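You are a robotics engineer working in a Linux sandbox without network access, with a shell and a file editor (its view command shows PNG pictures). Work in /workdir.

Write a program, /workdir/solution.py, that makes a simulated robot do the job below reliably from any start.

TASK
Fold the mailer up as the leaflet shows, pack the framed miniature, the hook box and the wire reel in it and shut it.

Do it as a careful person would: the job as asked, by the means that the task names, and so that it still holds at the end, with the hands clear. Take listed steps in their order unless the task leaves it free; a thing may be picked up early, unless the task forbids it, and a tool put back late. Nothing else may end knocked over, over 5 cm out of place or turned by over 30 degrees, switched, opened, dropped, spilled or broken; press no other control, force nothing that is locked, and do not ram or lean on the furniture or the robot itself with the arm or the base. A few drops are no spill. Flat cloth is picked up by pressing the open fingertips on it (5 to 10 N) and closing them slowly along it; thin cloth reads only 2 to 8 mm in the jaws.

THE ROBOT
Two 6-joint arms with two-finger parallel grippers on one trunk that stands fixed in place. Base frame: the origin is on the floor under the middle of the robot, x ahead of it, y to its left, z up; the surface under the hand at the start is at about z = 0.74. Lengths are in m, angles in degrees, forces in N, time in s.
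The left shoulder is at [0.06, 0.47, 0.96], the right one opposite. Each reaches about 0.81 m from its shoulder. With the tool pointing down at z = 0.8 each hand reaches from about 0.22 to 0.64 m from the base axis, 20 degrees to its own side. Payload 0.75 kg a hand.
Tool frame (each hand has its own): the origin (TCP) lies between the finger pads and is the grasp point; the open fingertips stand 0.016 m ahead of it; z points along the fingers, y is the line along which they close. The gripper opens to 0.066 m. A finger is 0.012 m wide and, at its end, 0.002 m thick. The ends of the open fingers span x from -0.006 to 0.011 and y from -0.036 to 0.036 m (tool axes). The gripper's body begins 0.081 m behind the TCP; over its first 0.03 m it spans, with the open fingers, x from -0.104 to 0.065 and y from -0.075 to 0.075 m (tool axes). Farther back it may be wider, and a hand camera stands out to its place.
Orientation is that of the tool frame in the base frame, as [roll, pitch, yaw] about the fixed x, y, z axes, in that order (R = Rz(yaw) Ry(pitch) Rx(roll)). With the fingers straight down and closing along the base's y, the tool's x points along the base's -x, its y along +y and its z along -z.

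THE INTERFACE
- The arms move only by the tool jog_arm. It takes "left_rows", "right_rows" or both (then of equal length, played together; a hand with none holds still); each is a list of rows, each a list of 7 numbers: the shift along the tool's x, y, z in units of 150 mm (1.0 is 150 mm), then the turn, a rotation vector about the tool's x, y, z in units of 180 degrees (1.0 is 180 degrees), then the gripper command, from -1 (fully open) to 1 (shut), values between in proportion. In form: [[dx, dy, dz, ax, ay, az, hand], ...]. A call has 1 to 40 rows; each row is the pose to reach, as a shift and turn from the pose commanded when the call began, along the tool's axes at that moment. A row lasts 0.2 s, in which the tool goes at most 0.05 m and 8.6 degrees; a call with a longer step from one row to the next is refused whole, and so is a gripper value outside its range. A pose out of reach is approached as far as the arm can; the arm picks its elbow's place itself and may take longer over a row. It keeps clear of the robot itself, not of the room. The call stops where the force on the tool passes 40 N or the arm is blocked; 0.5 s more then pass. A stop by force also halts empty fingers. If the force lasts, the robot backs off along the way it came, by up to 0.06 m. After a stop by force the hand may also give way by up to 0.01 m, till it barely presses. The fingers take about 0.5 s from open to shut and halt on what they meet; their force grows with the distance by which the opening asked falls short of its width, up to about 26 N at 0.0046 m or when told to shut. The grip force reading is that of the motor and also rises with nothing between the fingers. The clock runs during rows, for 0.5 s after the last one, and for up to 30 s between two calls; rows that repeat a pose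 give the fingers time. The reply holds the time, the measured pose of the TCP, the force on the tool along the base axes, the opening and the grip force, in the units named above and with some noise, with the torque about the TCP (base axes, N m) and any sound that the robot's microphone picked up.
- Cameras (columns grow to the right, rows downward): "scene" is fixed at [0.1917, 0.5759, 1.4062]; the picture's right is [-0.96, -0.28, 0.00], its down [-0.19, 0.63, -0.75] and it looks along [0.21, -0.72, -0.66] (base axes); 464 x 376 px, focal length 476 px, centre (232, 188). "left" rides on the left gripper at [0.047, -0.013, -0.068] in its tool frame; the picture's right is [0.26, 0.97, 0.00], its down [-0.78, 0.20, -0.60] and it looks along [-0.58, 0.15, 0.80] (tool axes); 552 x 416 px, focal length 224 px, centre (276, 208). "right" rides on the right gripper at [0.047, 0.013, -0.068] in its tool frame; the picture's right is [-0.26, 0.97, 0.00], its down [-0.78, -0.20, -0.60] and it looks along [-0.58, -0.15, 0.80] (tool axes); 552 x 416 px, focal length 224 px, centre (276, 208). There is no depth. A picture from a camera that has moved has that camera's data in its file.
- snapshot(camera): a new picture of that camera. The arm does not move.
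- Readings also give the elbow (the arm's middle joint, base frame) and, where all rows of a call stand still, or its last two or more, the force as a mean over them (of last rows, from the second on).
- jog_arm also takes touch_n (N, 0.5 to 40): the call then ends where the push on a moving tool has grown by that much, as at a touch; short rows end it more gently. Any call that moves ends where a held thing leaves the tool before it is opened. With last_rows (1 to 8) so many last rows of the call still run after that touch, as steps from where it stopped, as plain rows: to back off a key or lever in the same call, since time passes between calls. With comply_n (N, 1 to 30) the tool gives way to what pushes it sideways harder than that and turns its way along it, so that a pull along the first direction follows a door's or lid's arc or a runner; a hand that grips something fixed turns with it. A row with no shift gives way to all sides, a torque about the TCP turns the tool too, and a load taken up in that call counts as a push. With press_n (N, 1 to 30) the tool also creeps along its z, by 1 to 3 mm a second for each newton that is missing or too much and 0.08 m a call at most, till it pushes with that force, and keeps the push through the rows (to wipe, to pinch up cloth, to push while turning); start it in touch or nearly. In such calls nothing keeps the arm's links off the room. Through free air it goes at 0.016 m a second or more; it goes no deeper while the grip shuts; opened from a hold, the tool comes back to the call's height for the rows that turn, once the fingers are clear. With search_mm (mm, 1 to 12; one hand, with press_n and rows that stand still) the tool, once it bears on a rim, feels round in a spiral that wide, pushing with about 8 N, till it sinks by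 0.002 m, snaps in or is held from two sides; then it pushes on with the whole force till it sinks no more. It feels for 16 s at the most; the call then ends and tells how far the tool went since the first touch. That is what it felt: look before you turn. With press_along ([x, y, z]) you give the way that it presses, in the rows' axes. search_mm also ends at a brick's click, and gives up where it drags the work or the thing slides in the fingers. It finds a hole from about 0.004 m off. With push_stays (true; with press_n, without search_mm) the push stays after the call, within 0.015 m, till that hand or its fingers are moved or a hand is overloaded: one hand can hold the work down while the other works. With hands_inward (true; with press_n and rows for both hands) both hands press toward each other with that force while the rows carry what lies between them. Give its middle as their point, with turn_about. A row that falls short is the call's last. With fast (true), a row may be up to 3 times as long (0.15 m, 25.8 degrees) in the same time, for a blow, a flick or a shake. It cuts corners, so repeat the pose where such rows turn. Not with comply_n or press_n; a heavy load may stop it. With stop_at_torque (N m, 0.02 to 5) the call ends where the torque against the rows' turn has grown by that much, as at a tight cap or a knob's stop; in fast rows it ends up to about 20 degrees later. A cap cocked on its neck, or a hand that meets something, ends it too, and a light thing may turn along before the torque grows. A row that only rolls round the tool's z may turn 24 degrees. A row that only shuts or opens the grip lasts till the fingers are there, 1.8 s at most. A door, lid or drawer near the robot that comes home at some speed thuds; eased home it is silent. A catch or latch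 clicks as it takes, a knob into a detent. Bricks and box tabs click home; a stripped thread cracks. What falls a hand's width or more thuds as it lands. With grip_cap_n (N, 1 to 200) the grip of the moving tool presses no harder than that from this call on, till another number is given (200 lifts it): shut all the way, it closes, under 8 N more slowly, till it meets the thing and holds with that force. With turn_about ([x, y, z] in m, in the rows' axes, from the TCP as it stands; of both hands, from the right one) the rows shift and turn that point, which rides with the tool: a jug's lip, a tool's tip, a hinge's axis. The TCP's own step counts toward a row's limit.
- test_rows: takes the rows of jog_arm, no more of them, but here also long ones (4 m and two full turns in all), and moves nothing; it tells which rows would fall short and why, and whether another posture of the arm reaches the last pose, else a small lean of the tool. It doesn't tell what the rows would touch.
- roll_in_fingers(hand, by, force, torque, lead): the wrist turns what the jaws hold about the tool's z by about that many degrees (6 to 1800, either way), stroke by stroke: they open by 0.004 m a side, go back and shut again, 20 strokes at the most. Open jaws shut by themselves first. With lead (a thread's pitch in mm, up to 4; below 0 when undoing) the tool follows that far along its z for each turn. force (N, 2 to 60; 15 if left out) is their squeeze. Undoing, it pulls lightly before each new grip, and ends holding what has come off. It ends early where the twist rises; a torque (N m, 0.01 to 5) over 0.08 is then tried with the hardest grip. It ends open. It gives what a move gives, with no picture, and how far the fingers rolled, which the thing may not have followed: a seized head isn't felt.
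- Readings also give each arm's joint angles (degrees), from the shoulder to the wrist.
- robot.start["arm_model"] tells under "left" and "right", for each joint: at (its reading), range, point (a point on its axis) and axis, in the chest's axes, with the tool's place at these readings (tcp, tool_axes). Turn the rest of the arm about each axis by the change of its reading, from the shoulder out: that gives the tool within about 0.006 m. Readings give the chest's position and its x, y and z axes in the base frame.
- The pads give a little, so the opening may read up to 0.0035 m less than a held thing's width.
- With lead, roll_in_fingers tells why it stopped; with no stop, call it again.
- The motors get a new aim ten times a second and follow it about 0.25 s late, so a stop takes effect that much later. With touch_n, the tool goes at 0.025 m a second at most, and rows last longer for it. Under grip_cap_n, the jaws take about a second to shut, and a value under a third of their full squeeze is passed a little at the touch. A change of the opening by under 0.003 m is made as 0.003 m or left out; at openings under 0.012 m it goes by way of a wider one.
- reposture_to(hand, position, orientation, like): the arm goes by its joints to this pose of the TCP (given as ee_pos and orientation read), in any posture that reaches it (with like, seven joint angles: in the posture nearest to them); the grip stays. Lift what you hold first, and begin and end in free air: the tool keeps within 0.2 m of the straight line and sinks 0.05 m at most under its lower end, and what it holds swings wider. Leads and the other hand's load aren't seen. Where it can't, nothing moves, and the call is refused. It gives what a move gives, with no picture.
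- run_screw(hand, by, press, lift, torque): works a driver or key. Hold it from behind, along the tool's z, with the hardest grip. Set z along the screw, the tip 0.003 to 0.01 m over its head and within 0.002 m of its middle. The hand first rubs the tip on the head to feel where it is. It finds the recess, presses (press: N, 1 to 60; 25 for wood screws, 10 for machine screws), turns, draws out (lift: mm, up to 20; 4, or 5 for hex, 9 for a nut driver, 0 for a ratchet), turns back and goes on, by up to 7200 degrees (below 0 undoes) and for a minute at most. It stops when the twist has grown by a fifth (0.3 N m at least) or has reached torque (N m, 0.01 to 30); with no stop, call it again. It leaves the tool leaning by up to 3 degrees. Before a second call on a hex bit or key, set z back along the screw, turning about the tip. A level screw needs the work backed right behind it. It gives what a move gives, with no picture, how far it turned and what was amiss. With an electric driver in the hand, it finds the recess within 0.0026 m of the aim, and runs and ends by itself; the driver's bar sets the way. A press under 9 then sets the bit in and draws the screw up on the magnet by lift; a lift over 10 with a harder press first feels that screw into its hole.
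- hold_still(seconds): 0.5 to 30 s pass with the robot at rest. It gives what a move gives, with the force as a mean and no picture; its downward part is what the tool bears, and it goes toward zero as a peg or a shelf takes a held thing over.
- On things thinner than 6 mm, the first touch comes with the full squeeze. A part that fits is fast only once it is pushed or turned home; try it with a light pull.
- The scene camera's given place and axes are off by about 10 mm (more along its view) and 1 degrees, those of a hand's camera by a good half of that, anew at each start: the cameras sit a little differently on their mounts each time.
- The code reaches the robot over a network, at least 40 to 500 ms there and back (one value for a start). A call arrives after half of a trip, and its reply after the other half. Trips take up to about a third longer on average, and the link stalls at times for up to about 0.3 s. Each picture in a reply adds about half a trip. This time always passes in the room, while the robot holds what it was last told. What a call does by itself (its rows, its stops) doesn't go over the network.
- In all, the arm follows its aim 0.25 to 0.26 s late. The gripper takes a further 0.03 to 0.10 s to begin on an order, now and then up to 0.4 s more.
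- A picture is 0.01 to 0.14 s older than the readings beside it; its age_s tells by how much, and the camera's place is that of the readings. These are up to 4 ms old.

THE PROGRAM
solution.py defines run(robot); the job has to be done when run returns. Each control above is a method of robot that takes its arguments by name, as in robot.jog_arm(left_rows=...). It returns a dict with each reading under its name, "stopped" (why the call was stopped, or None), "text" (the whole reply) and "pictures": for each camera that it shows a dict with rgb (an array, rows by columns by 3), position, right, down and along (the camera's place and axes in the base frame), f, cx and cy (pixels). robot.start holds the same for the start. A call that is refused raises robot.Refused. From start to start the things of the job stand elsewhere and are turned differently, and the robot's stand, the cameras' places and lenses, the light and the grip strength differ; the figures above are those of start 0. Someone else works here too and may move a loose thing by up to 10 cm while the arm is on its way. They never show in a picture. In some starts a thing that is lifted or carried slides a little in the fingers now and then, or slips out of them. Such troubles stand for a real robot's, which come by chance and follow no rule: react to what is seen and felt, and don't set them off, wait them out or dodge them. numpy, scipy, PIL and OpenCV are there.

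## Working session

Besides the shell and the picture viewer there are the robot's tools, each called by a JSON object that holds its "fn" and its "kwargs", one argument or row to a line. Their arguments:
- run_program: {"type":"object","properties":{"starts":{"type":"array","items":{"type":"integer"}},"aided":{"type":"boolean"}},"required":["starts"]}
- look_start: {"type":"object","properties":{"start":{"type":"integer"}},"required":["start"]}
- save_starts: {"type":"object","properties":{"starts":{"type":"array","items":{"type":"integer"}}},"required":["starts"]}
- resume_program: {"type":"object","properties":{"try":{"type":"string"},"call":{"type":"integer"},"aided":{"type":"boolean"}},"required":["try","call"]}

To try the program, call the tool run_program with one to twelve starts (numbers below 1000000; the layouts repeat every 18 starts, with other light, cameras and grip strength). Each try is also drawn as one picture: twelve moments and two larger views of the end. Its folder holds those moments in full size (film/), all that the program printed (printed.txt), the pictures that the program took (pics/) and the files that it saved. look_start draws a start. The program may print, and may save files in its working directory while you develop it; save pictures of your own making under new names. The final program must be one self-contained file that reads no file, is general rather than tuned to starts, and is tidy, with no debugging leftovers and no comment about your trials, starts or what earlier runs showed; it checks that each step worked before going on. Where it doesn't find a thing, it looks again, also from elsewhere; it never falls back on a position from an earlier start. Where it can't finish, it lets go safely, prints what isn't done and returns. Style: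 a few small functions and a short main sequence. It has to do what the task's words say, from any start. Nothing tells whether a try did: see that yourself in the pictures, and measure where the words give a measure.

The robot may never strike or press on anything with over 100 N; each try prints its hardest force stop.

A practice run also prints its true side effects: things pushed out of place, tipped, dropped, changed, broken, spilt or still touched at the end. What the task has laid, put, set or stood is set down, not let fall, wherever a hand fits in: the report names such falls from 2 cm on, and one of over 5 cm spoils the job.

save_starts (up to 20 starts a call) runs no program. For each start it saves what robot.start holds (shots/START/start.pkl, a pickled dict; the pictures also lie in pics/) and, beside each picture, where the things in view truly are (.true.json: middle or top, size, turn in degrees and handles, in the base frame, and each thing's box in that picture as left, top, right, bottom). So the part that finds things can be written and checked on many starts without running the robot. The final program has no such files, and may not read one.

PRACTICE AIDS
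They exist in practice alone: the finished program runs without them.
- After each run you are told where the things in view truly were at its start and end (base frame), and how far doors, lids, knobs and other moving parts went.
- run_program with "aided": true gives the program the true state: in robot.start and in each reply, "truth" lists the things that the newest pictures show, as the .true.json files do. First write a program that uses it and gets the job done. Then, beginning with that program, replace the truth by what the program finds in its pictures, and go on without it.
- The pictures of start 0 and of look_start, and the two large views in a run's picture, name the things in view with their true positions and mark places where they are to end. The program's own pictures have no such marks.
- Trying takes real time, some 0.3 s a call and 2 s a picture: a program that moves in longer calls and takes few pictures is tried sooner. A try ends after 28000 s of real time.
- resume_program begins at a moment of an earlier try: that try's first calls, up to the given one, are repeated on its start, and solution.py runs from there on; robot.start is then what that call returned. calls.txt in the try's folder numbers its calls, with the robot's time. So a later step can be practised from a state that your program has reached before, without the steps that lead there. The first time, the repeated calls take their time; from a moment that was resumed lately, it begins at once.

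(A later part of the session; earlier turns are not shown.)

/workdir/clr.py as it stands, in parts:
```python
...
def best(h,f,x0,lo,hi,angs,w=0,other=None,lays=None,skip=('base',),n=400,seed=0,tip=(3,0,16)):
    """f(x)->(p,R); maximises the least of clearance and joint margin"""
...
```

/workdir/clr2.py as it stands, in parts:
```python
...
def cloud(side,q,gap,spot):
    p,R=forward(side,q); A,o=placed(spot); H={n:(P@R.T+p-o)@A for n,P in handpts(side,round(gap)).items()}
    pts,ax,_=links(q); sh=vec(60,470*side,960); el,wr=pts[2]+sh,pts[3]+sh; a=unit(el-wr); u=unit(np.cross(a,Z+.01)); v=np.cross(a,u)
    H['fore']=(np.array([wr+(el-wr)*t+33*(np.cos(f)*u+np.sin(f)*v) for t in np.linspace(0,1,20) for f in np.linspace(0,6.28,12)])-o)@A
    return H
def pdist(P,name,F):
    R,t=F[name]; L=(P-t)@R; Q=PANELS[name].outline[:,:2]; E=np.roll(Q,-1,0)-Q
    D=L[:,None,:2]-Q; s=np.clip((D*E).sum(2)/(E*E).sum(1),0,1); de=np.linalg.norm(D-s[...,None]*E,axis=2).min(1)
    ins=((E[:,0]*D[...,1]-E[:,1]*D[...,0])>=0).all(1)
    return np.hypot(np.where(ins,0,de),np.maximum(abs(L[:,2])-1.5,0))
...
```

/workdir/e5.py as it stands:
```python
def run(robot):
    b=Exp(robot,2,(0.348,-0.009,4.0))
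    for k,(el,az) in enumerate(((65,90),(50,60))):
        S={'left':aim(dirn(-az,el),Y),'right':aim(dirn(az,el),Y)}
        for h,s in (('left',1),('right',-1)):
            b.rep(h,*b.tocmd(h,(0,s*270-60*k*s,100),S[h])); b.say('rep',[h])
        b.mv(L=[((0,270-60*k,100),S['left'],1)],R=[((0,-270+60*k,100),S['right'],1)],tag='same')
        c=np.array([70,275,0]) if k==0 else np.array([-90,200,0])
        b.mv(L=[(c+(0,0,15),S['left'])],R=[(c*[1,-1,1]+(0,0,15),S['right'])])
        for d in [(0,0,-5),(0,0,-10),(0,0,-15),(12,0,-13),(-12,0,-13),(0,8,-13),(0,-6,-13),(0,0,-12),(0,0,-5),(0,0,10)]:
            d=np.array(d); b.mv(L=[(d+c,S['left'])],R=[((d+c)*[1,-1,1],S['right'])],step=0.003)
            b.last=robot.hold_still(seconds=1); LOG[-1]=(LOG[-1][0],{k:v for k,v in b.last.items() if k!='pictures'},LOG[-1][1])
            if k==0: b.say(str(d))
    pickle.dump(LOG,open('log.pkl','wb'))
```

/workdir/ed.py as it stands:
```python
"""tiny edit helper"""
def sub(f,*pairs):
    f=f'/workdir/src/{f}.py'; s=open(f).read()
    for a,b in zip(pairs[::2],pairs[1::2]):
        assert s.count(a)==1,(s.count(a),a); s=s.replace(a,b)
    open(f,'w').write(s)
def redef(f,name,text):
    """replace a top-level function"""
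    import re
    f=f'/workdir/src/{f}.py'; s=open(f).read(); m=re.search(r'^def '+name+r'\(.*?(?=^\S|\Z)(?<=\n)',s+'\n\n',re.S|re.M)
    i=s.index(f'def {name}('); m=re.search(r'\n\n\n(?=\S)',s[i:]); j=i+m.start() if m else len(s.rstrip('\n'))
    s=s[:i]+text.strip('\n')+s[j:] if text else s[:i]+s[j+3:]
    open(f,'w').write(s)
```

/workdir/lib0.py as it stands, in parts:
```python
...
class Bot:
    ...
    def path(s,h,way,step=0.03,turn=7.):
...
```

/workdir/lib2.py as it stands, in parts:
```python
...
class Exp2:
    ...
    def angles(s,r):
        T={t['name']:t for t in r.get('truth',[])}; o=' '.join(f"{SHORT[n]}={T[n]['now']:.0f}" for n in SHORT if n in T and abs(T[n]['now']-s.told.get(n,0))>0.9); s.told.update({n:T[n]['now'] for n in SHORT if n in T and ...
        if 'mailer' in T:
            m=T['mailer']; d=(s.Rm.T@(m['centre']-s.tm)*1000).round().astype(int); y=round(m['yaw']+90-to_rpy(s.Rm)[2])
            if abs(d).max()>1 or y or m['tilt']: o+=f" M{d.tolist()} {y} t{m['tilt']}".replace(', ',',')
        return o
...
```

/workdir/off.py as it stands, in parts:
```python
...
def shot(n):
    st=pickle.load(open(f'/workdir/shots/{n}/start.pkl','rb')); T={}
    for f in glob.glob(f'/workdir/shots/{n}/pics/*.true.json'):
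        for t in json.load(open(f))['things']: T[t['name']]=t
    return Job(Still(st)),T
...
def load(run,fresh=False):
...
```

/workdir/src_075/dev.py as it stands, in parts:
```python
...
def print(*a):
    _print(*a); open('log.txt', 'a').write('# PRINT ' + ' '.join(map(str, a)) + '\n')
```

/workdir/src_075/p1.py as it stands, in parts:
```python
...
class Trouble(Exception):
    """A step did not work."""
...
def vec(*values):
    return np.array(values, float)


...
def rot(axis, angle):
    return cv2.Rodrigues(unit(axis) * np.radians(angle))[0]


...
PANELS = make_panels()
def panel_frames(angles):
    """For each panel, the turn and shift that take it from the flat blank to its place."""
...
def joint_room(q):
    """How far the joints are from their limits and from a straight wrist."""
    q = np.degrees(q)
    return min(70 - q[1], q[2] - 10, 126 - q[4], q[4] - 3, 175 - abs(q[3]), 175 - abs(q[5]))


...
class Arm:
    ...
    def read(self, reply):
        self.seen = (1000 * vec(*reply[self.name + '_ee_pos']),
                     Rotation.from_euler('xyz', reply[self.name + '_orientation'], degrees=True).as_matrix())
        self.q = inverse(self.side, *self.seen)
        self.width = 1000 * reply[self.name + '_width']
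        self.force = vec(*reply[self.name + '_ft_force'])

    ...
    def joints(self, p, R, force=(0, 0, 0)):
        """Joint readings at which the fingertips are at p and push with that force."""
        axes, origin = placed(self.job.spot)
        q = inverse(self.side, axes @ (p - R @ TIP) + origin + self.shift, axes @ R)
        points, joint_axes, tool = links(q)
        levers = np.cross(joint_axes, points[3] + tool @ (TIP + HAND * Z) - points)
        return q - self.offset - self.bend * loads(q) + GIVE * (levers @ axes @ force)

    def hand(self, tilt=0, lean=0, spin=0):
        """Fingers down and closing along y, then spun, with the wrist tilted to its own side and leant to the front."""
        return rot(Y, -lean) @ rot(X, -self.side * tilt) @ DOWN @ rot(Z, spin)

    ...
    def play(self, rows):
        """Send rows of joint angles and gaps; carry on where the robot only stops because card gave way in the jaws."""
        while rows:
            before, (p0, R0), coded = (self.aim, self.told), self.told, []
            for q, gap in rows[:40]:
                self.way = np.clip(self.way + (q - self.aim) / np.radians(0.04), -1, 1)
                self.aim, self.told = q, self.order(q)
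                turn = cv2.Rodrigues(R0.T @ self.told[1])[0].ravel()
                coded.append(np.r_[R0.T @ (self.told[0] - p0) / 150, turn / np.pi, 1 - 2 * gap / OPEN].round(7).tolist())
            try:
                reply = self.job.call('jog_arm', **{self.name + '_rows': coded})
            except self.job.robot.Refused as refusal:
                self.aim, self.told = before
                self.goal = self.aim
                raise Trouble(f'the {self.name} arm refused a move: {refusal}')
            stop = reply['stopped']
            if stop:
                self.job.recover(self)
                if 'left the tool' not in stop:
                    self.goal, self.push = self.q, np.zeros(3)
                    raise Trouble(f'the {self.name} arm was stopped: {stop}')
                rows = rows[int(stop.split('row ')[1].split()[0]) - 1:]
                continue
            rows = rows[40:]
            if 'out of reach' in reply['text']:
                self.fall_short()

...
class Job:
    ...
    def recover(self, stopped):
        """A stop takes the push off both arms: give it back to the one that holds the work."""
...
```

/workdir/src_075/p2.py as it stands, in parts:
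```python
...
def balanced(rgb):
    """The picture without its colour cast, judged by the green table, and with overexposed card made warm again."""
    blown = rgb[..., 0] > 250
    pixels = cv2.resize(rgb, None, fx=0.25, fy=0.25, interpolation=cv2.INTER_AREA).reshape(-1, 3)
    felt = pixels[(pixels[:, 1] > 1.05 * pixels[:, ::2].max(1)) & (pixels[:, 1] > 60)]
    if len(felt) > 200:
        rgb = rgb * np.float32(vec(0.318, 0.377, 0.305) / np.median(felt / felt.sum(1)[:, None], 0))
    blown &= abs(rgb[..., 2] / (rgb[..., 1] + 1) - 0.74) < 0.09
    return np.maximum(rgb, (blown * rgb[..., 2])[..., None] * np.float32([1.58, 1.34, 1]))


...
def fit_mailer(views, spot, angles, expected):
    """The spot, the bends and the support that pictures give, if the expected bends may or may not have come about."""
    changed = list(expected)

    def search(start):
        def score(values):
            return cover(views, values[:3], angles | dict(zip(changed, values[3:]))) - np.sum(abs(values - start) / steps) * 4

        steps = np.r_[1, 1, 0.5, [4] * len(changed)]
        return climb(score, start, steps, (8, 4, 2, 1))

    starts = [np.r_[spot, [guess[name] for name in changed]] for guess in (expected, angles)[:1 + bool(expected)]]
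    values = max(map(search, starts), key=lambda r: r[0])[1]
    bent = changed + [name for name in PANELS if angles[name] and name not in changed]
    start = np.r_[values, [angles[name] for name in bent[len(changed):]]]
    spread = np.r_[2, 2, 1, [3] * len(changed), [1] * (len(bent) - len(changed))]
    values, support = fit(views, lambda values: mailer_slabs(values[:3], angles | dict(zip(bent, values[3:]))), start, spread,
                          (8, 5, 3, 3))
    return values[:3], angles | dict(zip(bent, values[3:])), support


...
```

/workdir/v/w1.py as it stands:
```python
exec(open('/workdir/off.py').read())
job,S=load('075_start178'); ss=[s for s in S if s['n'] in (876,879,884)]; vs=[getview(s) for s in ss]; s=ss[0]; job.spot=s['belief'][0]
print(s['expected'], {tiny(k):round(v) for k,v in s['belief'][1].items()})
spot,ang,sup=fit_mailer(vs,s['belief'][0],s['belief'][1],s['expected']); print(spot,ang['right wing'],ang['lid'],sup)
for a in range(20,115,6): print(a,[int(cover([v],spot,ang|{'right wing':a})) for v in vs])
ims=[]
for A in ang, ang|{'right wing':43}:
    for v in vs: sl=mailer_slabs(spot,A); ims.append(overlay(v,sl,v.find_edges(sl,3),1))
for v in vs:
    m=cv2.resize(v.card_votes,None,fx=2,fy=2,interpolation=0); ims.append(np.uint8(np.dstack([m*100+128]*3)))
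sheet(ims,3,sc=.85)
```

```bash
cd /workdir; export OMP_NUM_THREADS=1; cat > v/ed76.py <<'EOF'
import sys; sys.path.insert(0, '/workdir')
from ed import *
sub('p2', '''    blown = rgb[..., 0] > 250
''', '''    blown = rgb[..., 0] > max(170, 0.95 * np.percentile(rgb[::2, ::2, 0], 99))
''', '''    blown &= abs(rgb[..., 2] / (rgb[..., 1] + 1) - 0.74) < 0.09
''', '''    blown &= (abs(rgb[..., 2] / (rgb[..., 1] + 1) - 0.74) < 0.09) & (rgb[..., 0] > 0.91 * rgb[..., 1])
''', '''    changed = list(expected)

    def search(start):
        def score(values):
''', '''    changed, most = list(expected), [max(angle, angles[name]) + 20 for name, angle in expected.items()]

    def search(start):
        def score(values):
            if np.any(values[3:] > most):
                return -np.inf
''')
sub('p1', '''            if stop:
                self.job.recover(self)
                if 'left the tool' not in stop:
                    self.goal, self.push = self.q, np.zeros(3)
                    raise Trouble(f'the {self.name} arm was stopped: {stop}')
                rows = rows[int(stop.split('row ')[1].split()[0]) - 1:]
                continue
''', '''            if stop and 'left the tool' in stop:
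                self.job.recover(self)
                rows = rows[int(stop.split('row ')[1].split()[0]) - 1:]
                continue
            if stop:
                self.goal, self.push = self.q, np.zeros(3)
                self.job.recover(self)
                raise Trouble(f'the {self.name} arm was stopped: {stop}')
''')
EOF
python3 v/ed76.py; python3 v/w1.py | head -3; cat clr2.py; cat res.sh; cat v/e5.py | head -30
```

```text
{'right wing': 44, 'lid': 2} {'base': 0, 'front': 89, 'back': 88, 'lid': 5, 'tuck': 69, 'Lo': 93, 'Lt': 80, 'Li': 99, 'Lfe': 91, 'Lbe': 92, 'Lw': 0, 'Ro': 91, 'Rt': 92, 'Ri': 95, 'Rfe': 92, 'Rbe': 90, 'Rw': 0}
[369.6 -26.1   1.3] 42.21056737735295 6.509594541586197 581
20 [3952, 2011, 5876]
"""clearance of the hand's parts along a dry-run trace"""
exec(open('/workdir/off.py').read())
from scipy.spatial import cKDTree
from functools import lru_cache
def loft(secs,st=4.):
    P=[]
    for (d0,*a),(d1,*b) in zip(secs,secs[1:]):
        for t in np.linspace(0,1,int(np.ceil((d1-d0)/st))+1):
            x0,x1,y0,y1=np.array(a)*(1-t)+np.array(b)*t; d=d0+(d1-d0)*t
            xs=np.linspace(x0,x1,int(abs(x1-x0)/st)+2); ys=np.linspace(y0,y1,int(abs(y1-y0)/st)+2)
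            for i,x in enumerate(xs):
                for j,y in enumerate(ys):
                    if t in (0,1) or i in (0,len(xs)-1) or j in (0,len(ys)-1): P.append((x,y,16-d))
    return np.array(P)
@lru_cache(None)
def handpts(side,w):
    H={}; w=w/2
    for n,s in (('f+',1),('f-',-1)):
        P=loft([(0,-2,8,w,w+2),(30,-15,19,w+1,w+19),(58,-28,29,w+4,w+29),(65,-23,23,w+4,w+29),(85,-23,23,w+6,w+30)],4.)*[1,s,1]
        H['tip'+n[1]]=P[P[:,2]>0]; H[n]=P[P[:,2]<=0]
    c=-13*side
    H['rail']=loft([(85,-25,25,-76,76),(109,-25,25,-76,76)],6.); H['cam']=loft([(82,40,68,c-11,c+11),(105,25,68,c-11,c+11)],5.)
    H['motor']=loft([(109,-43,20,-22,22),(150,-43,20,-24,24),(235,-40,35,-38,38)],8.); H['brk']=loft([(112,-104,-43,-22,22),(152,-104,-43,-22,22)],7.)
    return H
def cloud(side,q,gap,spot):
    p,R=forward(side,q); A,o=placed(spot); H={n:(P@R.T+p-o)@A for n,P in handpts(side,round(gap)).items()}
    pts,ax,_=links(q); sh=vec(60,470*side,960); el,wr=pts[2]+sh,pts[3]+sh; a=unit(el-wr); u=unit(np.cross(a,Z+.01)); v=np.cross(a,u)
    H['fore']=(np.array([wr+(el-wr)*t+33*(np.cos(f)*u+np.sin(f)*v) for t in np.linspace(0,1,20) for f in np.linspace(0,6.28,12)])-o)@A
    return H
def pdist(P,name,F):
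    R,t=F[name]; L=(P-t)@R; Q=PANELS[name].outline[:,:2]; E=np.roll(Q,-1,0)-Q
    D=L[:,None,:2]-Q; s=np.clip((D*E).sum(2)/(E*E).sum(1),0,1); de=np.linalg.norm(D-s[...,None]*E,axis=2).min(1)
    ins=((E[:,0]*D[...,1]-E[:,1]*D[...,0])>=0).all(1)
    return np.hypot(np.where(ins,0,de),np.maximum(abs(L[:,2])-1.5,0))
def clear(H,ang,skip=(),other=None,tips=False):
    F=panel_frames(ang); out=[]
    for n,P in H.items():
        if n[:3]=='tip' and not tips: continue
        if n[:3]!='tip' and n[0]!='f' or n=='fore': out.append((P[:,2].min(),n,'table'))
        for m in PANELS:
            if m not in skip: out.append((pdist(P,m,F).min(),n,m))
    if other is not None:
        for k,Q in other.items():
            T=cKDTree(Q)
            for n,P in H.items(): out.append((T.query(P[::2],distance_upper_bound=60)[0].min(),n,'other '+k))
    return sorted(out)
def show(o,k=3): return '; '.join(f'{a}-{b} {d:.0f}' for d,a,b in o[:k])
def drawing(Hs,ang,sc=1.1,views=((0,1),(1,2),(0,2)),size=(480,420)):
    F=panel_frames(ang); T=[]
    for a,b in views:
        im=np.full((*size,3),255,'u1'); f=lambda P:np.int32(np.c_[size[1]/2+P[:,a]*sc*(-1 if a==1 else 1),(size[0]/2 if b==1 else size[0]-20)-P[:,b]*sc])
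        for H,c in zip(Hs,((200,120,0),(0,0,220),(0,150,0),(150,0,150))):
            for P in H.values(): cv2.polylines(im,[cv2.convexHull(f(P))],True,c,1,cv2.LINE_AA)
        for n,(R,t) in F.items(): cv2.polylines(im,[f(PANELS[n].outline@R.T+t)],True,(0,0,0),1,cv2.LINE_AA)
        T.append(im)
    return np.hstack(T)
if __name__=='__main__':
    T=pickle.load(open(f'/tmp/fk/trace{sys.argv[1]}.pkl','rb')); last=None; acc={}
    def flush():
        o=sorted((d,*k) for k,d in acc.items() if d<(25 if k[1].startswith("other") else 14))
        if o: print(last,show(o,6))
    for side,q,gap,who,spot,ang,exp,oq,og in T[::2]:
        if len(sys.argv)>2 and not any(k in who for k in sys.argv[2:]): continue
        if (who,side)!=last: flush(); acc={}; last=who,side
        H=cloud(side,q,gap,spot); free='park' in who
        for d,a,b in clear(H,ang|exp if free else ang,skip=() if free else exp,other=cloud(-side,oq,og,spot),tips=free): acc[a,b]=min(d,acc.get((a,b),99))
    flush()
#!/bin/bash
# res.sh RUN STAGE [LAST] [override.py]: build solution.py for a resume; prints the call number
python3 - "$@" <<'P'
import sys,pickle
run,k=sys.argv[1:3]; b=open(f'/workdir/runs/{run}/stage{k}.pkl','rb').read()
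import zlib,base64
o=f"import zlib\nRESUME=zlib.decompress(base64.b64decode({base64.b64encode(zlib.compress(b))!r}))\nLAST={sys.argv[3] if len(sys.argv)>3 else 99}\n"
if len(sys.argv)>4: o+=open(sys.argv[4]).read()
open('/workdir/v/res.py','w').write(o); print('call',pickle.loads(b)[0])
P
./build.sh src/dev.py v/res.py
exec(open('/workdir/off.py').read())
ims=[]
for a in sys.argv[1:]:
    r,n=a.split(':'); job,S=load(r if '_' in r else '059_start'+r); ns=list(map(int,n.split(','))); ss=[s for s in S if s['n'] in ns]; V=[getview(s) for s in ss]; s=ss[0]; job.spot=s['belief'][0]
    spot,ang,sup=fit_mailer(V,s['belief'][0],s['belief'][1],s['expected']); sl=mailer_slabs(spot,ang)
    print(a,{tiny(k):(round(ang[k]),round(ss[-1]['angles'].get(k,0)),round(s['belief'][1][k])) for k in s['expected']},sup)
    for v in V: ims.append(label(overlay(v,sl,v.find_edges(sl,3),1),a))
sheet(ims,4,sc=.8)
```

```bash
cd /workdir; export OMP_NUM_THREADS=1; ls /tmp/fk | head; cat > v/h1.py <<'EOF'
src=open('/workdir/clr2.py').read().split("if __name__")[0]; exec(src)
job,T0=shot(0) if glob.glob('/workdir/shots/0') else shot(int(glob.glob('/workdir/shots/*')[0].split('/')[-1]))
L=job.left
T=[t for t in pickle.load(open('/tmp/fk/trace0.pkl','rb')) if t[0]==-1 and any(k in t[3] for k in ('tip_lid','shut_lid','hold_lid'))]
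job.spot=vec(*T[0][4]); print(job.spot,len(T))
others=[np.vstack(list(cloud(-1,t[1],t[2],t[4]).values())) for t in T[::5]]
tree=cKDTree(np.vstack(others))
base={k:90 for k in PANELS}|{'base':0,'left wall top':80,'right wall top':80,'left inner wall':99,'right inner wall':99,'left wing':95,'right wing':95}
states=[base|{'lid':a,'tuck':t} for a,t in ((0,56),(10,56),(20,56),(30,56),(42,56),(55,56),(66,56),(45,110),(68,105),(91,88))]
def test(name,p,Rf,gap):
    keep=job.spot; rooms=[]
    for sp in ((365,-15,0),(350,-15,0),(385,-15,0),(370,-65,0),(370,10,0),(365,-15,10),(365,-15,-10)):
        job.spot=vec(*sp); rooms.append(joint_room(L.joints(p,Rf)))
    job.spot=keep; q=L.joints(p,Rf); H=cloud(1,q,gap,job.spot); best={}
    for st in states:
        F=panel_frames(st)
        for n,P in H.items():
            for m in ('lid','tuck','left wing'): best[n]=min(best.get(n,99),pdist(P,m,F).min())
    e=Rf[:,0]
    print(name,'room',np.round(rooms),'q',np.degrees(q).round(),'| lid:',{k:round(v) for k,v in best.items() if v<20},'| other %.0f'%min(tree.query(P[::2])[0].min() for P in H.values()),'| edge',(e*10).round(1), 'dz fingers %.1f'%(gap*Rf[2,1]))
test('now',vec(0,98.7,66),L.hand(45,10),0)
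for t in 30,36,42: test(f'cam in {t}',vec(0,103.5,66),L.hand(t,0,-90),66)
for t in 36,45: test(f'cam out {t}',vec(0,103.5,66),L.hand(t,0,90),66)
for yaw,t,sp in ((45,45,0),(45,45,-15),(45,45,15),(60,45,0),(60,50,15),(60,50,-15),(35,45,-20),(35,45,20),(50,55,-15),(50,55,15)): test(f'yaw {yaw} {t} {sp}',vec(0,102,66),rot(Z,yaw)@L.hand(t,0,sp),0)
EOF
time python3 v/h1.py
```

```text
log.txt
shots.pkl
stage1.pkl
stage10.pkl
stage2.pkl
stage3.pkl
stage4.pkl
stage5.pkl
stage6.pkl
stage7.pkl
[365. -15.   0.] 214
now room [25. 24. 26. 22. 27. 17. 34.] q [-40.  27. 117. -94.  28.  49.] | lid: {'tip+': 5, 'f+': 19, 'tip-': 5, 'f-': 10, 'rail': 16} | other 42 | edge [-9.8  0.  -1.7] dz fingers -0.0
cam in 30 room [30. 28. 32. 32. 31. 21. 38.] q [-42.  27. 106. -43.  33. -97.] | lid: {'tip+': 8, 'f+': 10, 'tip-': 6, 'f-': 9, 'cam': 1} | other 36 | edge [-0.  -8.7  5. ] dz fingers -0.0
cam in 36 room [29. 28. 31. 29. 30. 19. 38.] q [-40.  27. 110. -59.  32. -81.] | lid: {'tip+': 8, 'f+': 12, 'tip-': 6, 'f-': 11, 'cam': 10} | other 45 | edge [-0.  -8.1  5.9] dz fingers -0.0
cam in 42 room [31. 29. 32. 29. 32. 21. 37.] q [-38.  28. 112. -74.  34. -66.] | lid: {'tip+': 9, 'f+': 15, 'tip-': 7, 'f-': 14, 'cam': 19} | other 54 | edge [-0.  -7.4  6.7] dz fingers -0.0
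cam out 36 room [29. 28. 31. 29. 30. 19. 38.] q [-40.  27. 109. -57.  32.  97.] | lid: {'tip+': 6, 'f+': 10, 'tip-': 8, 'f-': 11, 'brk': 16} | other 18 | edge [-0.   8.1 -5.9] dz fingers -0.0
cam out 45 room [32. 31. 34. 30. 34. 23. 37.] q [-37.  28. 113. -79.  35. 120.] | lid: {'tip+': 7, 'f+': 14, 'tip-': 9, 'f-': 15} | other 41 | edge [-0.   7.1 -7.1] dz fingers -0.0
yaw 45 45 0 room [10. 12.  8.  8. 11. 17.  9.] q [-54.  24. 123. 152.  13. 111.] | lid: {'tip+': 5, 'f+': 11, 'tip-': 4, 'f-': 3, 'rail': 6, 'cam': 8} | other 34 | edge [-7.1 -7.1  0. ] dz fingers -0.0
yaw 45 45 -15 room [11. 12.  9.  8. 11. 17.  9.] q [-54.  24. 124. 152.  14.  96.] | lid: {'tip+': 5, 'f+': 9, 'tip-': 5, 'f-': 4, 'rail': 15, 'cam': 7} | other 44 | edge [-5.5 -8.1  1.8] dz fingers -0.0
yaw 45 45 15 room [10. 12.  8.  8. 11. 17.  9.] q [-54.  24. 123. 152.  13. 127.] | lid: {'tip+': 6, 'f+': 13, 'tip-': 4, 'f-': 2, 'rail': 1, 'cam': 17} | other 33 | edge [-8.1 -5.5 -1.8] dz fingers -0.0
yaw 60 45 0 room [19. 20. 17. 19. 18. 28. 11.] q [-60.  25. 121. 107.  22. 140.] | lid: {'tip+': 5, 'f+': 6, 'tip-': 1, 'f-': 0, 'rail': 1, 'cam': 0} | other 30 | edge [-5.  -8.7  0. ] dz fingers -0.0
yaw 60 50 15 room [24. 26. 22. 21. 25. 26. 18.] q [-61.  26. 123. 120.  27. 140.] | lid: {'tip+': 5, 'f+': 9, 'tip-': 2, 'f-': 0, 'rail': 0, 'cam': 9} | other 30 | edge [-6.3 -7.5 -2. ] dz fingers -0.0
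yaw 60 50 -15 room [25. 26. 23. 24. 25. 32. 18.] q [-61.  26. 123. 121.  28. 110.] | lid: {'tip+': 4, 'f+': 6, 'tip-': 4, 'f-': 4, 'rail': 20, 'cam': 0} | other 37 | edge [-3.4 -9.2  2. ] dz fingers -0.0
yaw 35 45 -20 room [10.  6.  9.  2. 12. 12. 14.] q [ -49.   24.  124. -162.   13.   56.] | lid: {'tip+': 6, 'f+': 12, 'tip-': 6, 'f-': 6, 'rail': 20, 'cam': 13} | other 49 | edge [-6.3 -7.4  2.4] dz fingers -0.0
yaw 35 45 20 room [ 9.  6.  9.  2. 12. 12. 14.] q [ -49.   24.  123. -161.   12.   96.] | lid: {'tip+': 7, 'f+': 17, 'tip-': 6, 'f-': 6, 'rail': 7} | other 37 | edge [-9.1 -3.4 -2.4] dz fingers -0.0
yaw 50 55 -15 room [23. 25. 19. 24. 16. 33. -4.] q [-57.  27. 128. 152.  32.  89.] | lid: {'tip+': 5, 'f+': 10, 'tip-': 5, 'f-': 7, 'cam': 9} | other 52 | edge [-5.1 -8.4  2.1] dz fingers -0.0
yaw 50 55 15 room [23. 26. 19. 24. 16. 33. -4.] q [-57.  27. 128. 152.  31. 119.] | lid: {'tip+': 5, 'f+': 13, 'tip-': 5, 'f-': 4, 'rail': 10, 'cam': 17} | other 44 | edge [-7.3 -6.4 -2.1] dz fingers -0.0
real	0m2.531s
user	0m2.478s
sys	0m0.052s
```

```bash
cd /workdir && ls && wc -l src/*.py && cat res.sh lg.sh build.sh
```

```text
an1.py
an2.py
an3.py
an4.py
an5.py
an6.py
an7.py
build.sh
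cal.pkl
cal.py
calib0.py
calib1.py
calib2.py
calib3.py
chk.py
clr.py
clr2.py
dry.py
e1.py
e10.py
e11.py
e12.py
e13.py
e14.py
e15.py
e16.py
e17.py
e18.py
e19.py
e2.py
e20.py
e21.py
e3.py
e4.py
e5.py
e6.py
e7.py
e8.py
e9.py
ed.py
fake.py
feas.py
kin.py
lg.sh
lib0.py
lib1.py
lib2.py
lk.py
mk.sh
model.py
mont.py
off.py
ops.py
pics
plot.py
res.sh
runs
shots
solution.py
src
src_058
src_059
src_064
src_065
src_066b
src_074
src_075
st.py
start0
t1.py
t2.py
t3.py
t4.py
t5.py
t6.py
t7.py
t8.py
t9.py
th.py
tips.py
v
vis.py
x1.py
  128 src/dev.py
  366 src/p1.py
  440 src/p2.py
  404 src/p3.py
  436 src/p4.py
   46 src/stub.py
 1820 total
#!/bin/bash
# res.sh RUN STAGE [LAST] [override.py]: build solution.py for a resume; prints the call number
python3 - "$@" <<'P'
import sys,pickle
run,k=sys.argv[1:3]; b=open(f'/workdir/runs/{run}/stage{k}.pkl','rb').read()
import zlib,base64
o=f"import zlib\nRESUME=zlib.decompress(base64.b64decode({base64.b64encode(zlib.compress(b))!r}))\nLAST={sys.argv[3] if len(sys.argv)>3 else 99}\n"
if len(sys.argv)>4: o+=open(sys.argv[4]).read()
open('/workdir/v/res.py','w').write(o); print('call',pickle.loads(b)[0])
P
./build.sh src/dev.py v/res.py
#!/bin/bash
# lg.sh RUN FROM [TO]: log without the parking moves
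sed -n "/===== $2/,/===== ${3:-99}/p" runs/$1/log.txt | grep -vE "^[0-9]+ t[0-9]+ [a-z_]+/park/(go|travel|settle)( [LR]\[[^ ]*\] e[^ ]* F[^ ]* w[0-9]+)? *$" | grep -vE "draw_back/(go|jaws) [LR][^ ]* e[^ ]* F[^ ]* w[0-9]+ *$" | grep -vE "/travel [LR][^ ]* e\[-?[0-3],-?[0-3],-?[0-3]\] F[^ ]* w[0-9]+ *$" | sed -E 's/^([0-9]+) t[0-9]+ ([a-z_<>]+\/)?/\1 /' | cut -c1-${W:-170}
#!/bin/bash
cat src/p1.py src/p2.py src/p3.py src/p4.py "$@" > solution.py
```

```bash
cd /workdir && cat src/p1*.py
```

```text
"""Fold a roll-end mailer, pack three things in it and shut it.

Unless said otherwise, lengths are in mm and angles in degrees, in the mailer's frame: the origin lies on
the table under the middle of its base, x points toward the lid, y to the left and z up.
"""
from collections import namedtuple
from contextlib import contextmanager
from functools import cached_property
from itertools import chain

import cv2
import numpy as np
from scipy.spatial.transform import Rotation

X, Y, Z = np.eye(3)
TABLE, TABLE_FRONT = 740.0, 260
CARD = 3.0
WORK_SPOT = (365, -15, 0)  # x, y and yaw in the base frame at which both arms reach all of the mailer


class Trouble(Exception):
    """A step did not work."""


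# ---------------------------------------------------------------- geometry

def vec(*values):
    return np.array(values, float)


def unit(v):
    return np.asarray(v, float) / np.linalg.norm(v)


def rot(axis, angle):
    return cv2.Rodrigues(unit(axis) * np.radians(angle))[0]


def polar(radius, angle):
    return radius * vec(np.cos(np.radians(angle)), np.sin(np.radians(angle)))


def placed(spot):
    """Axes and origin, in the base frame, of a frame that lies on the table at (x, y, yaw)."""
    return rot(Z, spot[2]), vec(spot[0], spot[1], TABLE)


# ---------------------------------------------------------------- the blank

Panel = namedtuple('Panel', 'parent pivot axis outline')
SIDE_NAME = {1: 'left', -1: 'right'}
BASE_X, EAR_Y, WALL_Y, LID_Y = 54.0, 100.0, 99.7, 92.0
LID_HINGE, LID_LENGTH, WALL_HEIGHT = vec(54, 0, 65.1), 104.4, 66.0


def make_panels():
    """Each panel of the flat blank with its parent, its hinge and its outline (anticlockwise)."""
    def both(half):
        return half + [(x, -y) for x, y in half[::-1]]

    ear = [(56, 100), (56, 144), (60, 148), (100, 148), (113, 124), (114.5, 100)]
    wing = [(118, 92), (122, 105), (130, 117), (145, 132), (165, 146), (196, 146), (214, 92)]
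    table = {'base': (None, (54, 0), (0, 1), both([(-54, 103.2), (54, 103.2)])),
             'front': ('base', (-54, 0), (0, 1), both([(-116.5, 100), (-54, 100)])),
             'back': ('base', (54, 0), (0, -1), both([(54, 100), (117.6, 100)])),
             'lid': ('back', (117.6, 0), (0, -1), both([(117.6, 92), (222, 92)])),
             'tuck': ('lid', (222, 0), (0, -1), both([(222, 89), (261, 89), (270, 86.6), (276.6, 80), (279, 71)]))}
    for s, side in SIDE_NAME.items():
        for name, parent, y, points in (
                ('outer wall', 'base', 103.2, [(-54.5, 103.2), (-54.5, 166.3), (54.5, 166.3), (54.5, 103.2)]),
                ('wall top', side + ' outer wall', 166.3, [(-51, 166.3), (-51, 173.2), (51, 173.2), (51, 166.3)]),
                ('inner wall', side + ' wall top', 173.2, [(-51, 173.2), (-48, 234), (48, 234), (51, 173.2)]),
                ('front ear', 'front', 100, [(-x, y) for x, y in ear]),
                ('back ear', 'back', 100, ear),
                ('wing', 'lid', 92, wing)):
            table[f'{side} {name}'] = (parent, (0, s * y), (s, 0), [(x, s * y) for x, y in points])
    panels = {}
    for name, (parent, pivot, axis, points) in table.items():
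        q = np.array(points, 'f4')
        q = q if cv2.contourArea(q, True) > 0 else q[::-1]
        panels[name] = Panel(parent, vec(*pivot, 0), vec(*axis, 0), np.c_[q, np.zeros(len(q))])
    return panels


PANELS = make_panels()


def panel_frames(angles):
    """For each panel, the turn and shift that take it from the flat blank to its place."""
    frames = {None: (np.eye(3), Z * CARD / 2)}
    for name, panel in PANELS.items():
        turn, (R, t) = rot(panel.axis, angles.get(name, 0.0)), frames[panel.parent]
        frames[name] = R @ turn, t + R @ (panel.pivot - turn @ panel.pivot)
    del frames[None]
    return frames


# ---------------------------------------------------------------- the arms

UPPER, FORE, HAND, KINK = 305.9, 300.0, 199.7, np.radians(11.31)
TIP = vec(3, 0, 16)
OPEN = 66.0
DOWN = np.diag([-1.0, 1, -1])
GIVE = np.radians([0.6, 0.2, 0.27, 0.9, 0.55, 1.0]) / 1000
# How much is unknown: joint offsets, bend for each N m, shoulder shift, camera shift and turn, edge blur.
ARM_SPREAD = np.r_[0.7, 1, 1, 3, 3, 3, [0.6] * 6, 0.5, 0.5, 1.5, [6] * 3, [0.6] * 3, 0.5]
Way = namedtuple('Way', 'p R gap force', defaults=(None, None, (0, 0, 0)))


def about_y(a):
    return np.array([[np.cos(a), 0, np.sin(a)], [0, 1, 0], [-np.sin(a), 0, np.cos(a)]])


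def about_z(a):
    return np.array([[np.cos(a), -np.sin(a), 0], [np.sin(a), np.cos(a), 0], [0, 0, 1]])


def links(q):
    """Points (from the shoulder) and axes of the six joints, and the tool's axes, at joint angles in radians."""
    waist = about_z(q[0])
    fore = waist @ about_y(q[1] + q[2])
    rolled = fore @ about_z(q[3])
    tool = rolled @ about_y(q[4]) @ about_z(q[5])
    elbow = UPPER * (waist @ about_y(q[1] + KINK))[:, 2]
    wrist = elbow + FORE * fore[:, 2]
    points = np.array([0 * Z, 0 * Z, elbow, wrist, wrist, wrist])
    return points, np.array([Z, waist[:, 1], waist[:, 1], fore[:, 2], rolled[:, 1], tool[:, 2]]), tool


def forward(side, q):
    points, _, tool = links(q)
    return vec(60, 470 * side, 960) + points[3] + HAND * tool[:, 2], tool


def inverse(side, p, R):
    w = p - HAND * R[:, 2] - vec(60, 470 * side, 960)
    d = min(np.linalg.norm(w), UPPER + FORE - 0.001)
    waist, slope = np.arctan2(w[1], w[0]), np.arctan2(np.hypot(w[0], w[1]), w[2])
    upper = slope - np.arccos((UPPER ** 2 + d * d - FORE ** 2) / (2 * UPPER * d)) - KINK
    fore = slope + np.arccos((FORE ** 2 + d * d - UPPER ** 2) / (2 * FORE * d))
    M = (about_z(waist) @ about_y(fore)).T @ R
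    return vec(waist, upper, fore - upper, np.arctan2(M[1, 2], M[0, 2]), np.arccos(np.clip(M[2, 2], -1, 1)),
               np.arctan2(M[2, 1], -M[2, 0]))


def loads(q):
    """Torque of the arm's weight on each joint, in N m."""
    points, axes, tool = links(q)
    elbow, wrist = points[2:4]
    mass = vec(0.79, 0.73, 0.115, 0.6)
    middles = np.array([0.68 * elbow, elbow + 190 * axes[3], wrist + 47 * axes[5], wrist + tool @ vec(-20, 0, 105)])
    moments = np.array([mass[k:] @ (middles[k:] - point) for k, point in zip((0, 0, 1, 2, 2, 3), points)])
    return 0.00981 * (moments[:, 0] * axes[:, 1] - moments[:, 1] * axes[:, 0])


def joint_room(q):
    """How far the joints are from their limits and from a straight wrist."""
    q = np.degrees(q)
    return min(70 - q[1], q[2] - 10, 126 - q[4], q[4] - 3, 175 - abs(q[3]), 175 - abs(q[5]))


def fractions(n, ease):
    """Shares of a way in n steps; easing out keeps the soft joints from swinging past its end."""
    return np.r_[1:n, n - vec(0.45, 0.15, 0) if ease else n] / n


def camera_pose(picture):
    axes = np.c_[picture['right'], picture['down'], picture['along']]
    return 1000 * vec(*picture['position']), Rotation.from_matrix(axes).as_matrix()


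class Arm:
    """Moves the point between the fingertips, allowing for the joints' offsets, sag, friction and give."""

    def __init__(self, job, side):
        self.job, self.side, self.name = job, side, SIDE_NAME[side]
        self.read(job.robot.start)
        (p, R), (eye, axes) = self.seen, camera_pose(job.robot.start['pictures'][self.name])
        self.mount = R.T @ (eye - p), R.T @ axes
        self.calibrate(0 * ARM_SPREAD)
        self.rebase()
        self.goal, self.gap, self.push = self.q, OPEN, np.zeros(3)

    def calibrate(self, values):
        offset, bend, self.shift, lens_shift, lens_turn, self.blur = np.split(values, [6, 12, 15, 18, 21])
        self.offset, self.bend = np.radians([offset, bend])
        self.lens = self.mount[0] + lens_shift, cv2.Rodrigues(np.radians(lens_turn))[0] @ self.mount[1]

    def read(self, reply):
        self.seen = (1000 * vec(*reply[self.name + '_ee_pos']),
                     Rotation.from_euler('xyz', reply[self.name + '_orientation'], degrees=True).as_matrix())
        self.q = inverse(self.side, *self.seen)
        self.width = 1000 * reply[self.name + '_width']
        self.force = vec(*reply[self.name + '_ft_force'])

    def rebase(self):
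        """Take it that the arm is told to stay where it is."""
        self.aim, self.way, self.sure = self.q, np.zeros(6), True
        self.told = self.order(self.q)

    def order(self, q):
        """The pose to ask for so that the joints come to rest at q."""
        torque = loads(q)
        sag = vec(0, 0.2, -0.25, 0, -0.05, 0) + torque * [0, 0.129, 0.245, 0.7, 0.45, 0]
        friction = vec(0.28, 0.11, 0.3, 0.15, 0.17, 0.27) + abs(torque) * [0, 0.09, 0.065, 0, 0, 0]
        return forward(self.side, q + np.radians(self.way * friction - sag))

    def pose(self, q=None):
        """Where the fingertips are at these joint readings."""
        q = self.q if q is None else q
        p, R = forward(self.side, q + self.offset + self.bend * loads(q))
        return self.in_frame(p + R @ TIP - self.shift, R)

    def joints(self, p, R, force=(0, 0, 0)):
        """Joint readings at which the fingertips are at p and push with that force."""
        axes, origin = placed(self.job.spot)
        q = inverse(self.side, axes @ (p - R @ TIP) + origin + self.shift, axes @ R)
        points, joint_axes, tool = links(q)
        levers = np.cross(joint_axes, points[3] + tool @ (TIP + HAND * Z) - points)
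        return q - self.offset - self.bend * loads(q) + GIVE * (levers @ axes @ force)

    def hand(self, tilt=0, lean=0, spin=0):
        """Fingers down and closing along y, then spun, with the wrist tilted to its own side and leant to the front."""
        return rot(Y, -lean) @ rot(X, -self.side * tilt) @ DOWN @ rot(Z, spin)

    def lean_to_reach(self, p, tilt, least=0, spin=0):
        """The least lean with which the arm reaches p with ease."""
        leans = range(least, 31, 2)
        return next((k for k in leans if self.joints(p, self.hand(tilt, k, spin))[1] < np.radians(63)), leans[-1])

    def go(self, *ways, step=25):
        """Straight lines through the waypoints; a waypoint keeps the last turn and gap unless it gives new ones."""
        last, rows = Way(*self.pose(self.goal), self.gap, self.push), []
        for count, way in enumerate((Way(*way) for way in ways), 1):
            way = Way(vec(*way.p), last.R if way.R is None else way.R, last.gap if way.gap is None else way.gap,
                      vec(*way.force))
            turn = cv2.Rodrigues(last.R.T @ way.R)[0].ravel()
            n = int(max((np.linalg.norm(way.p - last.p) + 40 * np.linalg.norm(turn)) / step,
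                        np.linalg.norm(way.force - last.force) / 3, np.degrees(np.linalg.norm(turn)) / 6) - 0.001) + 1
            for t in fractions(n, count == len(ways) and np.linalg.norm(way.p - last.p) > 9 * n):
                rows.append((self.joints(last.p + t * (way.p - last.p), last.R @ cv2.Rodrigues(t * turn)[0],
                                         last.force + t * (way.force - last.force)), way.gap))
            last = way
        self.goal, self.gap, self.push = self.joints(last.p, last.R), last.gap, last.force
        self.play(rows)

    def travel(self, p, R, gap=None):
        """Through free air, by the joints."""
        start, self.goal = self.aim, self.joints(vec(*p), R)
        self.gap, self.push = self.gap if gap is None else gap, np.zeros(3)
        path = [forward(self.side, start + (self.goal - start) * t) for t in np.linspace(0, 1, 11)]
        worst = max(max(np.linalg.norm(b[0] - a[0]) / 28, np.linalg.norm(b[1] - a[1]) / 0.15) for a, b in zip(path, path[1:]))
        n = int(10 * worst) + 1
        self.play([(start + (self.goal - start) * t, self.gap) for t in fractions(n, True)])

    def jaws(self, gap):
        self.gap = gap
        self.play([(self.aim, gap)])

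    def play(self, rows):
        """Send rows of joint angles and gaps; carry on where the robot only stops because card gave way in the jaws."""
        while rows:
            before, (p0, R0), coded = (self.aim, self.told), self.told, []
            for q, gap in rows[:40]:
                self.way = np.clip(self.way + (q - self.aim) / np.radians(0.04), -1, 1)
                self.aim, self.told = q, self.order(q)
                turn = cv2.Rodrigues(R0.T @ self.told[1])[0].ravel()
                coded.append(np.r_[R0.T @ (self.told[0] - p0) / 150, turn / np.pi, 1 - 2 * gap / OPEN].round(7).tolist())
            try:
                reply = self.job.call('jog_arm', **{self.name + '_rows': coded})
            except self.job.robot.Refused as refusal:
                self.aim, self.told = before
                self.goal = self.aim
                raise Trouble(f'the {self.name} arm refused a move: {refusal}')
            stop = reply['stopped']
            if stop and 'left the tool' in stop:
                self.job.recover(self)
                rows = rows[int(stop.split('row ')[1].split()[0]) - 1:]
                continue
            if stop:
                self.goal, self.push = self.q, np.zeros(3)
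                self.job.recover(self)
                raise Trouble(f'the {self.name} arm was stopped: {stop}')
            rows = rows[40:]
            if 'out of reach' in reply['text']:
                self.fall_short()

    def fall_short(self):
        """The robot only came near a pose; a hand that presses in the right place all the same is left to it."""
        if self.push.any() and np.linalg.norm(self.lag()) < 5:
            self.sure = False
            return
        goal, failed = self.goal, self.push.any() or np.linalg.norm(self.pose()[0] - self.pose(self.aim)[0]) > 10
        self.settle()
        if failed:
            raise Trouble(f'the {self.name} arm does not reach')
        self.goal = goal

    def settle(self):
        """In free air: make sure of the pose that the robot holds as commanded."""
        self.rebase()
        self.goal, self.push = self.q, np.zeros(3)
        try:
            self.job.call('reposture_to', hand=self.name, position=(self.told[0] / 1000).tolist(),
                          orientation=Rotation.from_matrix(self.told[1]).as_euler('xyz', degrees=True).tolist())
        except self.job.robot.Refused:
            pass

    def in_frame(self, p, R=np.eye(3)):
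        """A pose of the base frame in the mailer's frame."""
        axes, origin = placed(self.job.spot)
        return axes.T @ (p - origin), axes.T @ R

    def lag(self):
        return self.pose()[0] - self.pose(self.goal)[0]

    def draw_back(self, distance=80, gap=None):
        """Let go and back off along the fingers."""
        p, R = self.pose(self.goal)
        self.go((p, R))
        if gap is not None:
            self.jaws(gap)
        self.go((p - distance * R[:, 2], R), step=15)

    def park(self):
        """Up, and out to this arm's own side, where its camera has the mailer in view."""
        p, R = self.pose(self.goal)
        self.go((p, R), (vec(p[0], p[1], max(p[2], 130)), R))
        home = vec(-55, 200 * self.side, 175)
        self.travel(home, self.hand(24, self.lean_to_reach(home, 24, 4)), OPEN)
        if not self.sure or np.linalg.norm(self.lag()) > 3:
            self.settle()


class Job:
    """The robot, and what is known of the mailer."""

    def __init__(self, robot):
        self.robot, self.heard, self.things, self.creased, self.packed = robot, '', {}, set(), set()
        self.table, self.room, self.random = None, None, np.random.default_rng(1)
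        self.spot, self.angles, self.expected = vec(*WORK_SPOT), dict.fromkeys(PANELS, 0.0), {}
        self.arms = self.left, self.right = Arm(self, 1), Arm(self, -1)
        for arm in self.arms:
            arm.settle()

    def call(self, control, **arguments):
        reply = getattr(self.robot, control)(**arguments)
        for arm in self.arms:
            arm.read(reply)
        self.heard += ' '.join(line for line in reply['text'].splitlines() if 'heard' in line)
        return reply

    def wait(self, seconds):
        self.call('hold_still', seconds=seconds)

    def other(self, arm):
        return self.left if arm is self.right else self.right

    def recover(self, stopped):
        """A stop takes the push off both arms: give it back to the one that holds the work."""
        for arm in self.arms:
            arm.rebase()
        holder = self.other(stopped)
        if holder.push.any():
            force, holder.push = holder.push, np.zeros(3)
            holder.go((*holder.pose(holder.goal), None, force))
```

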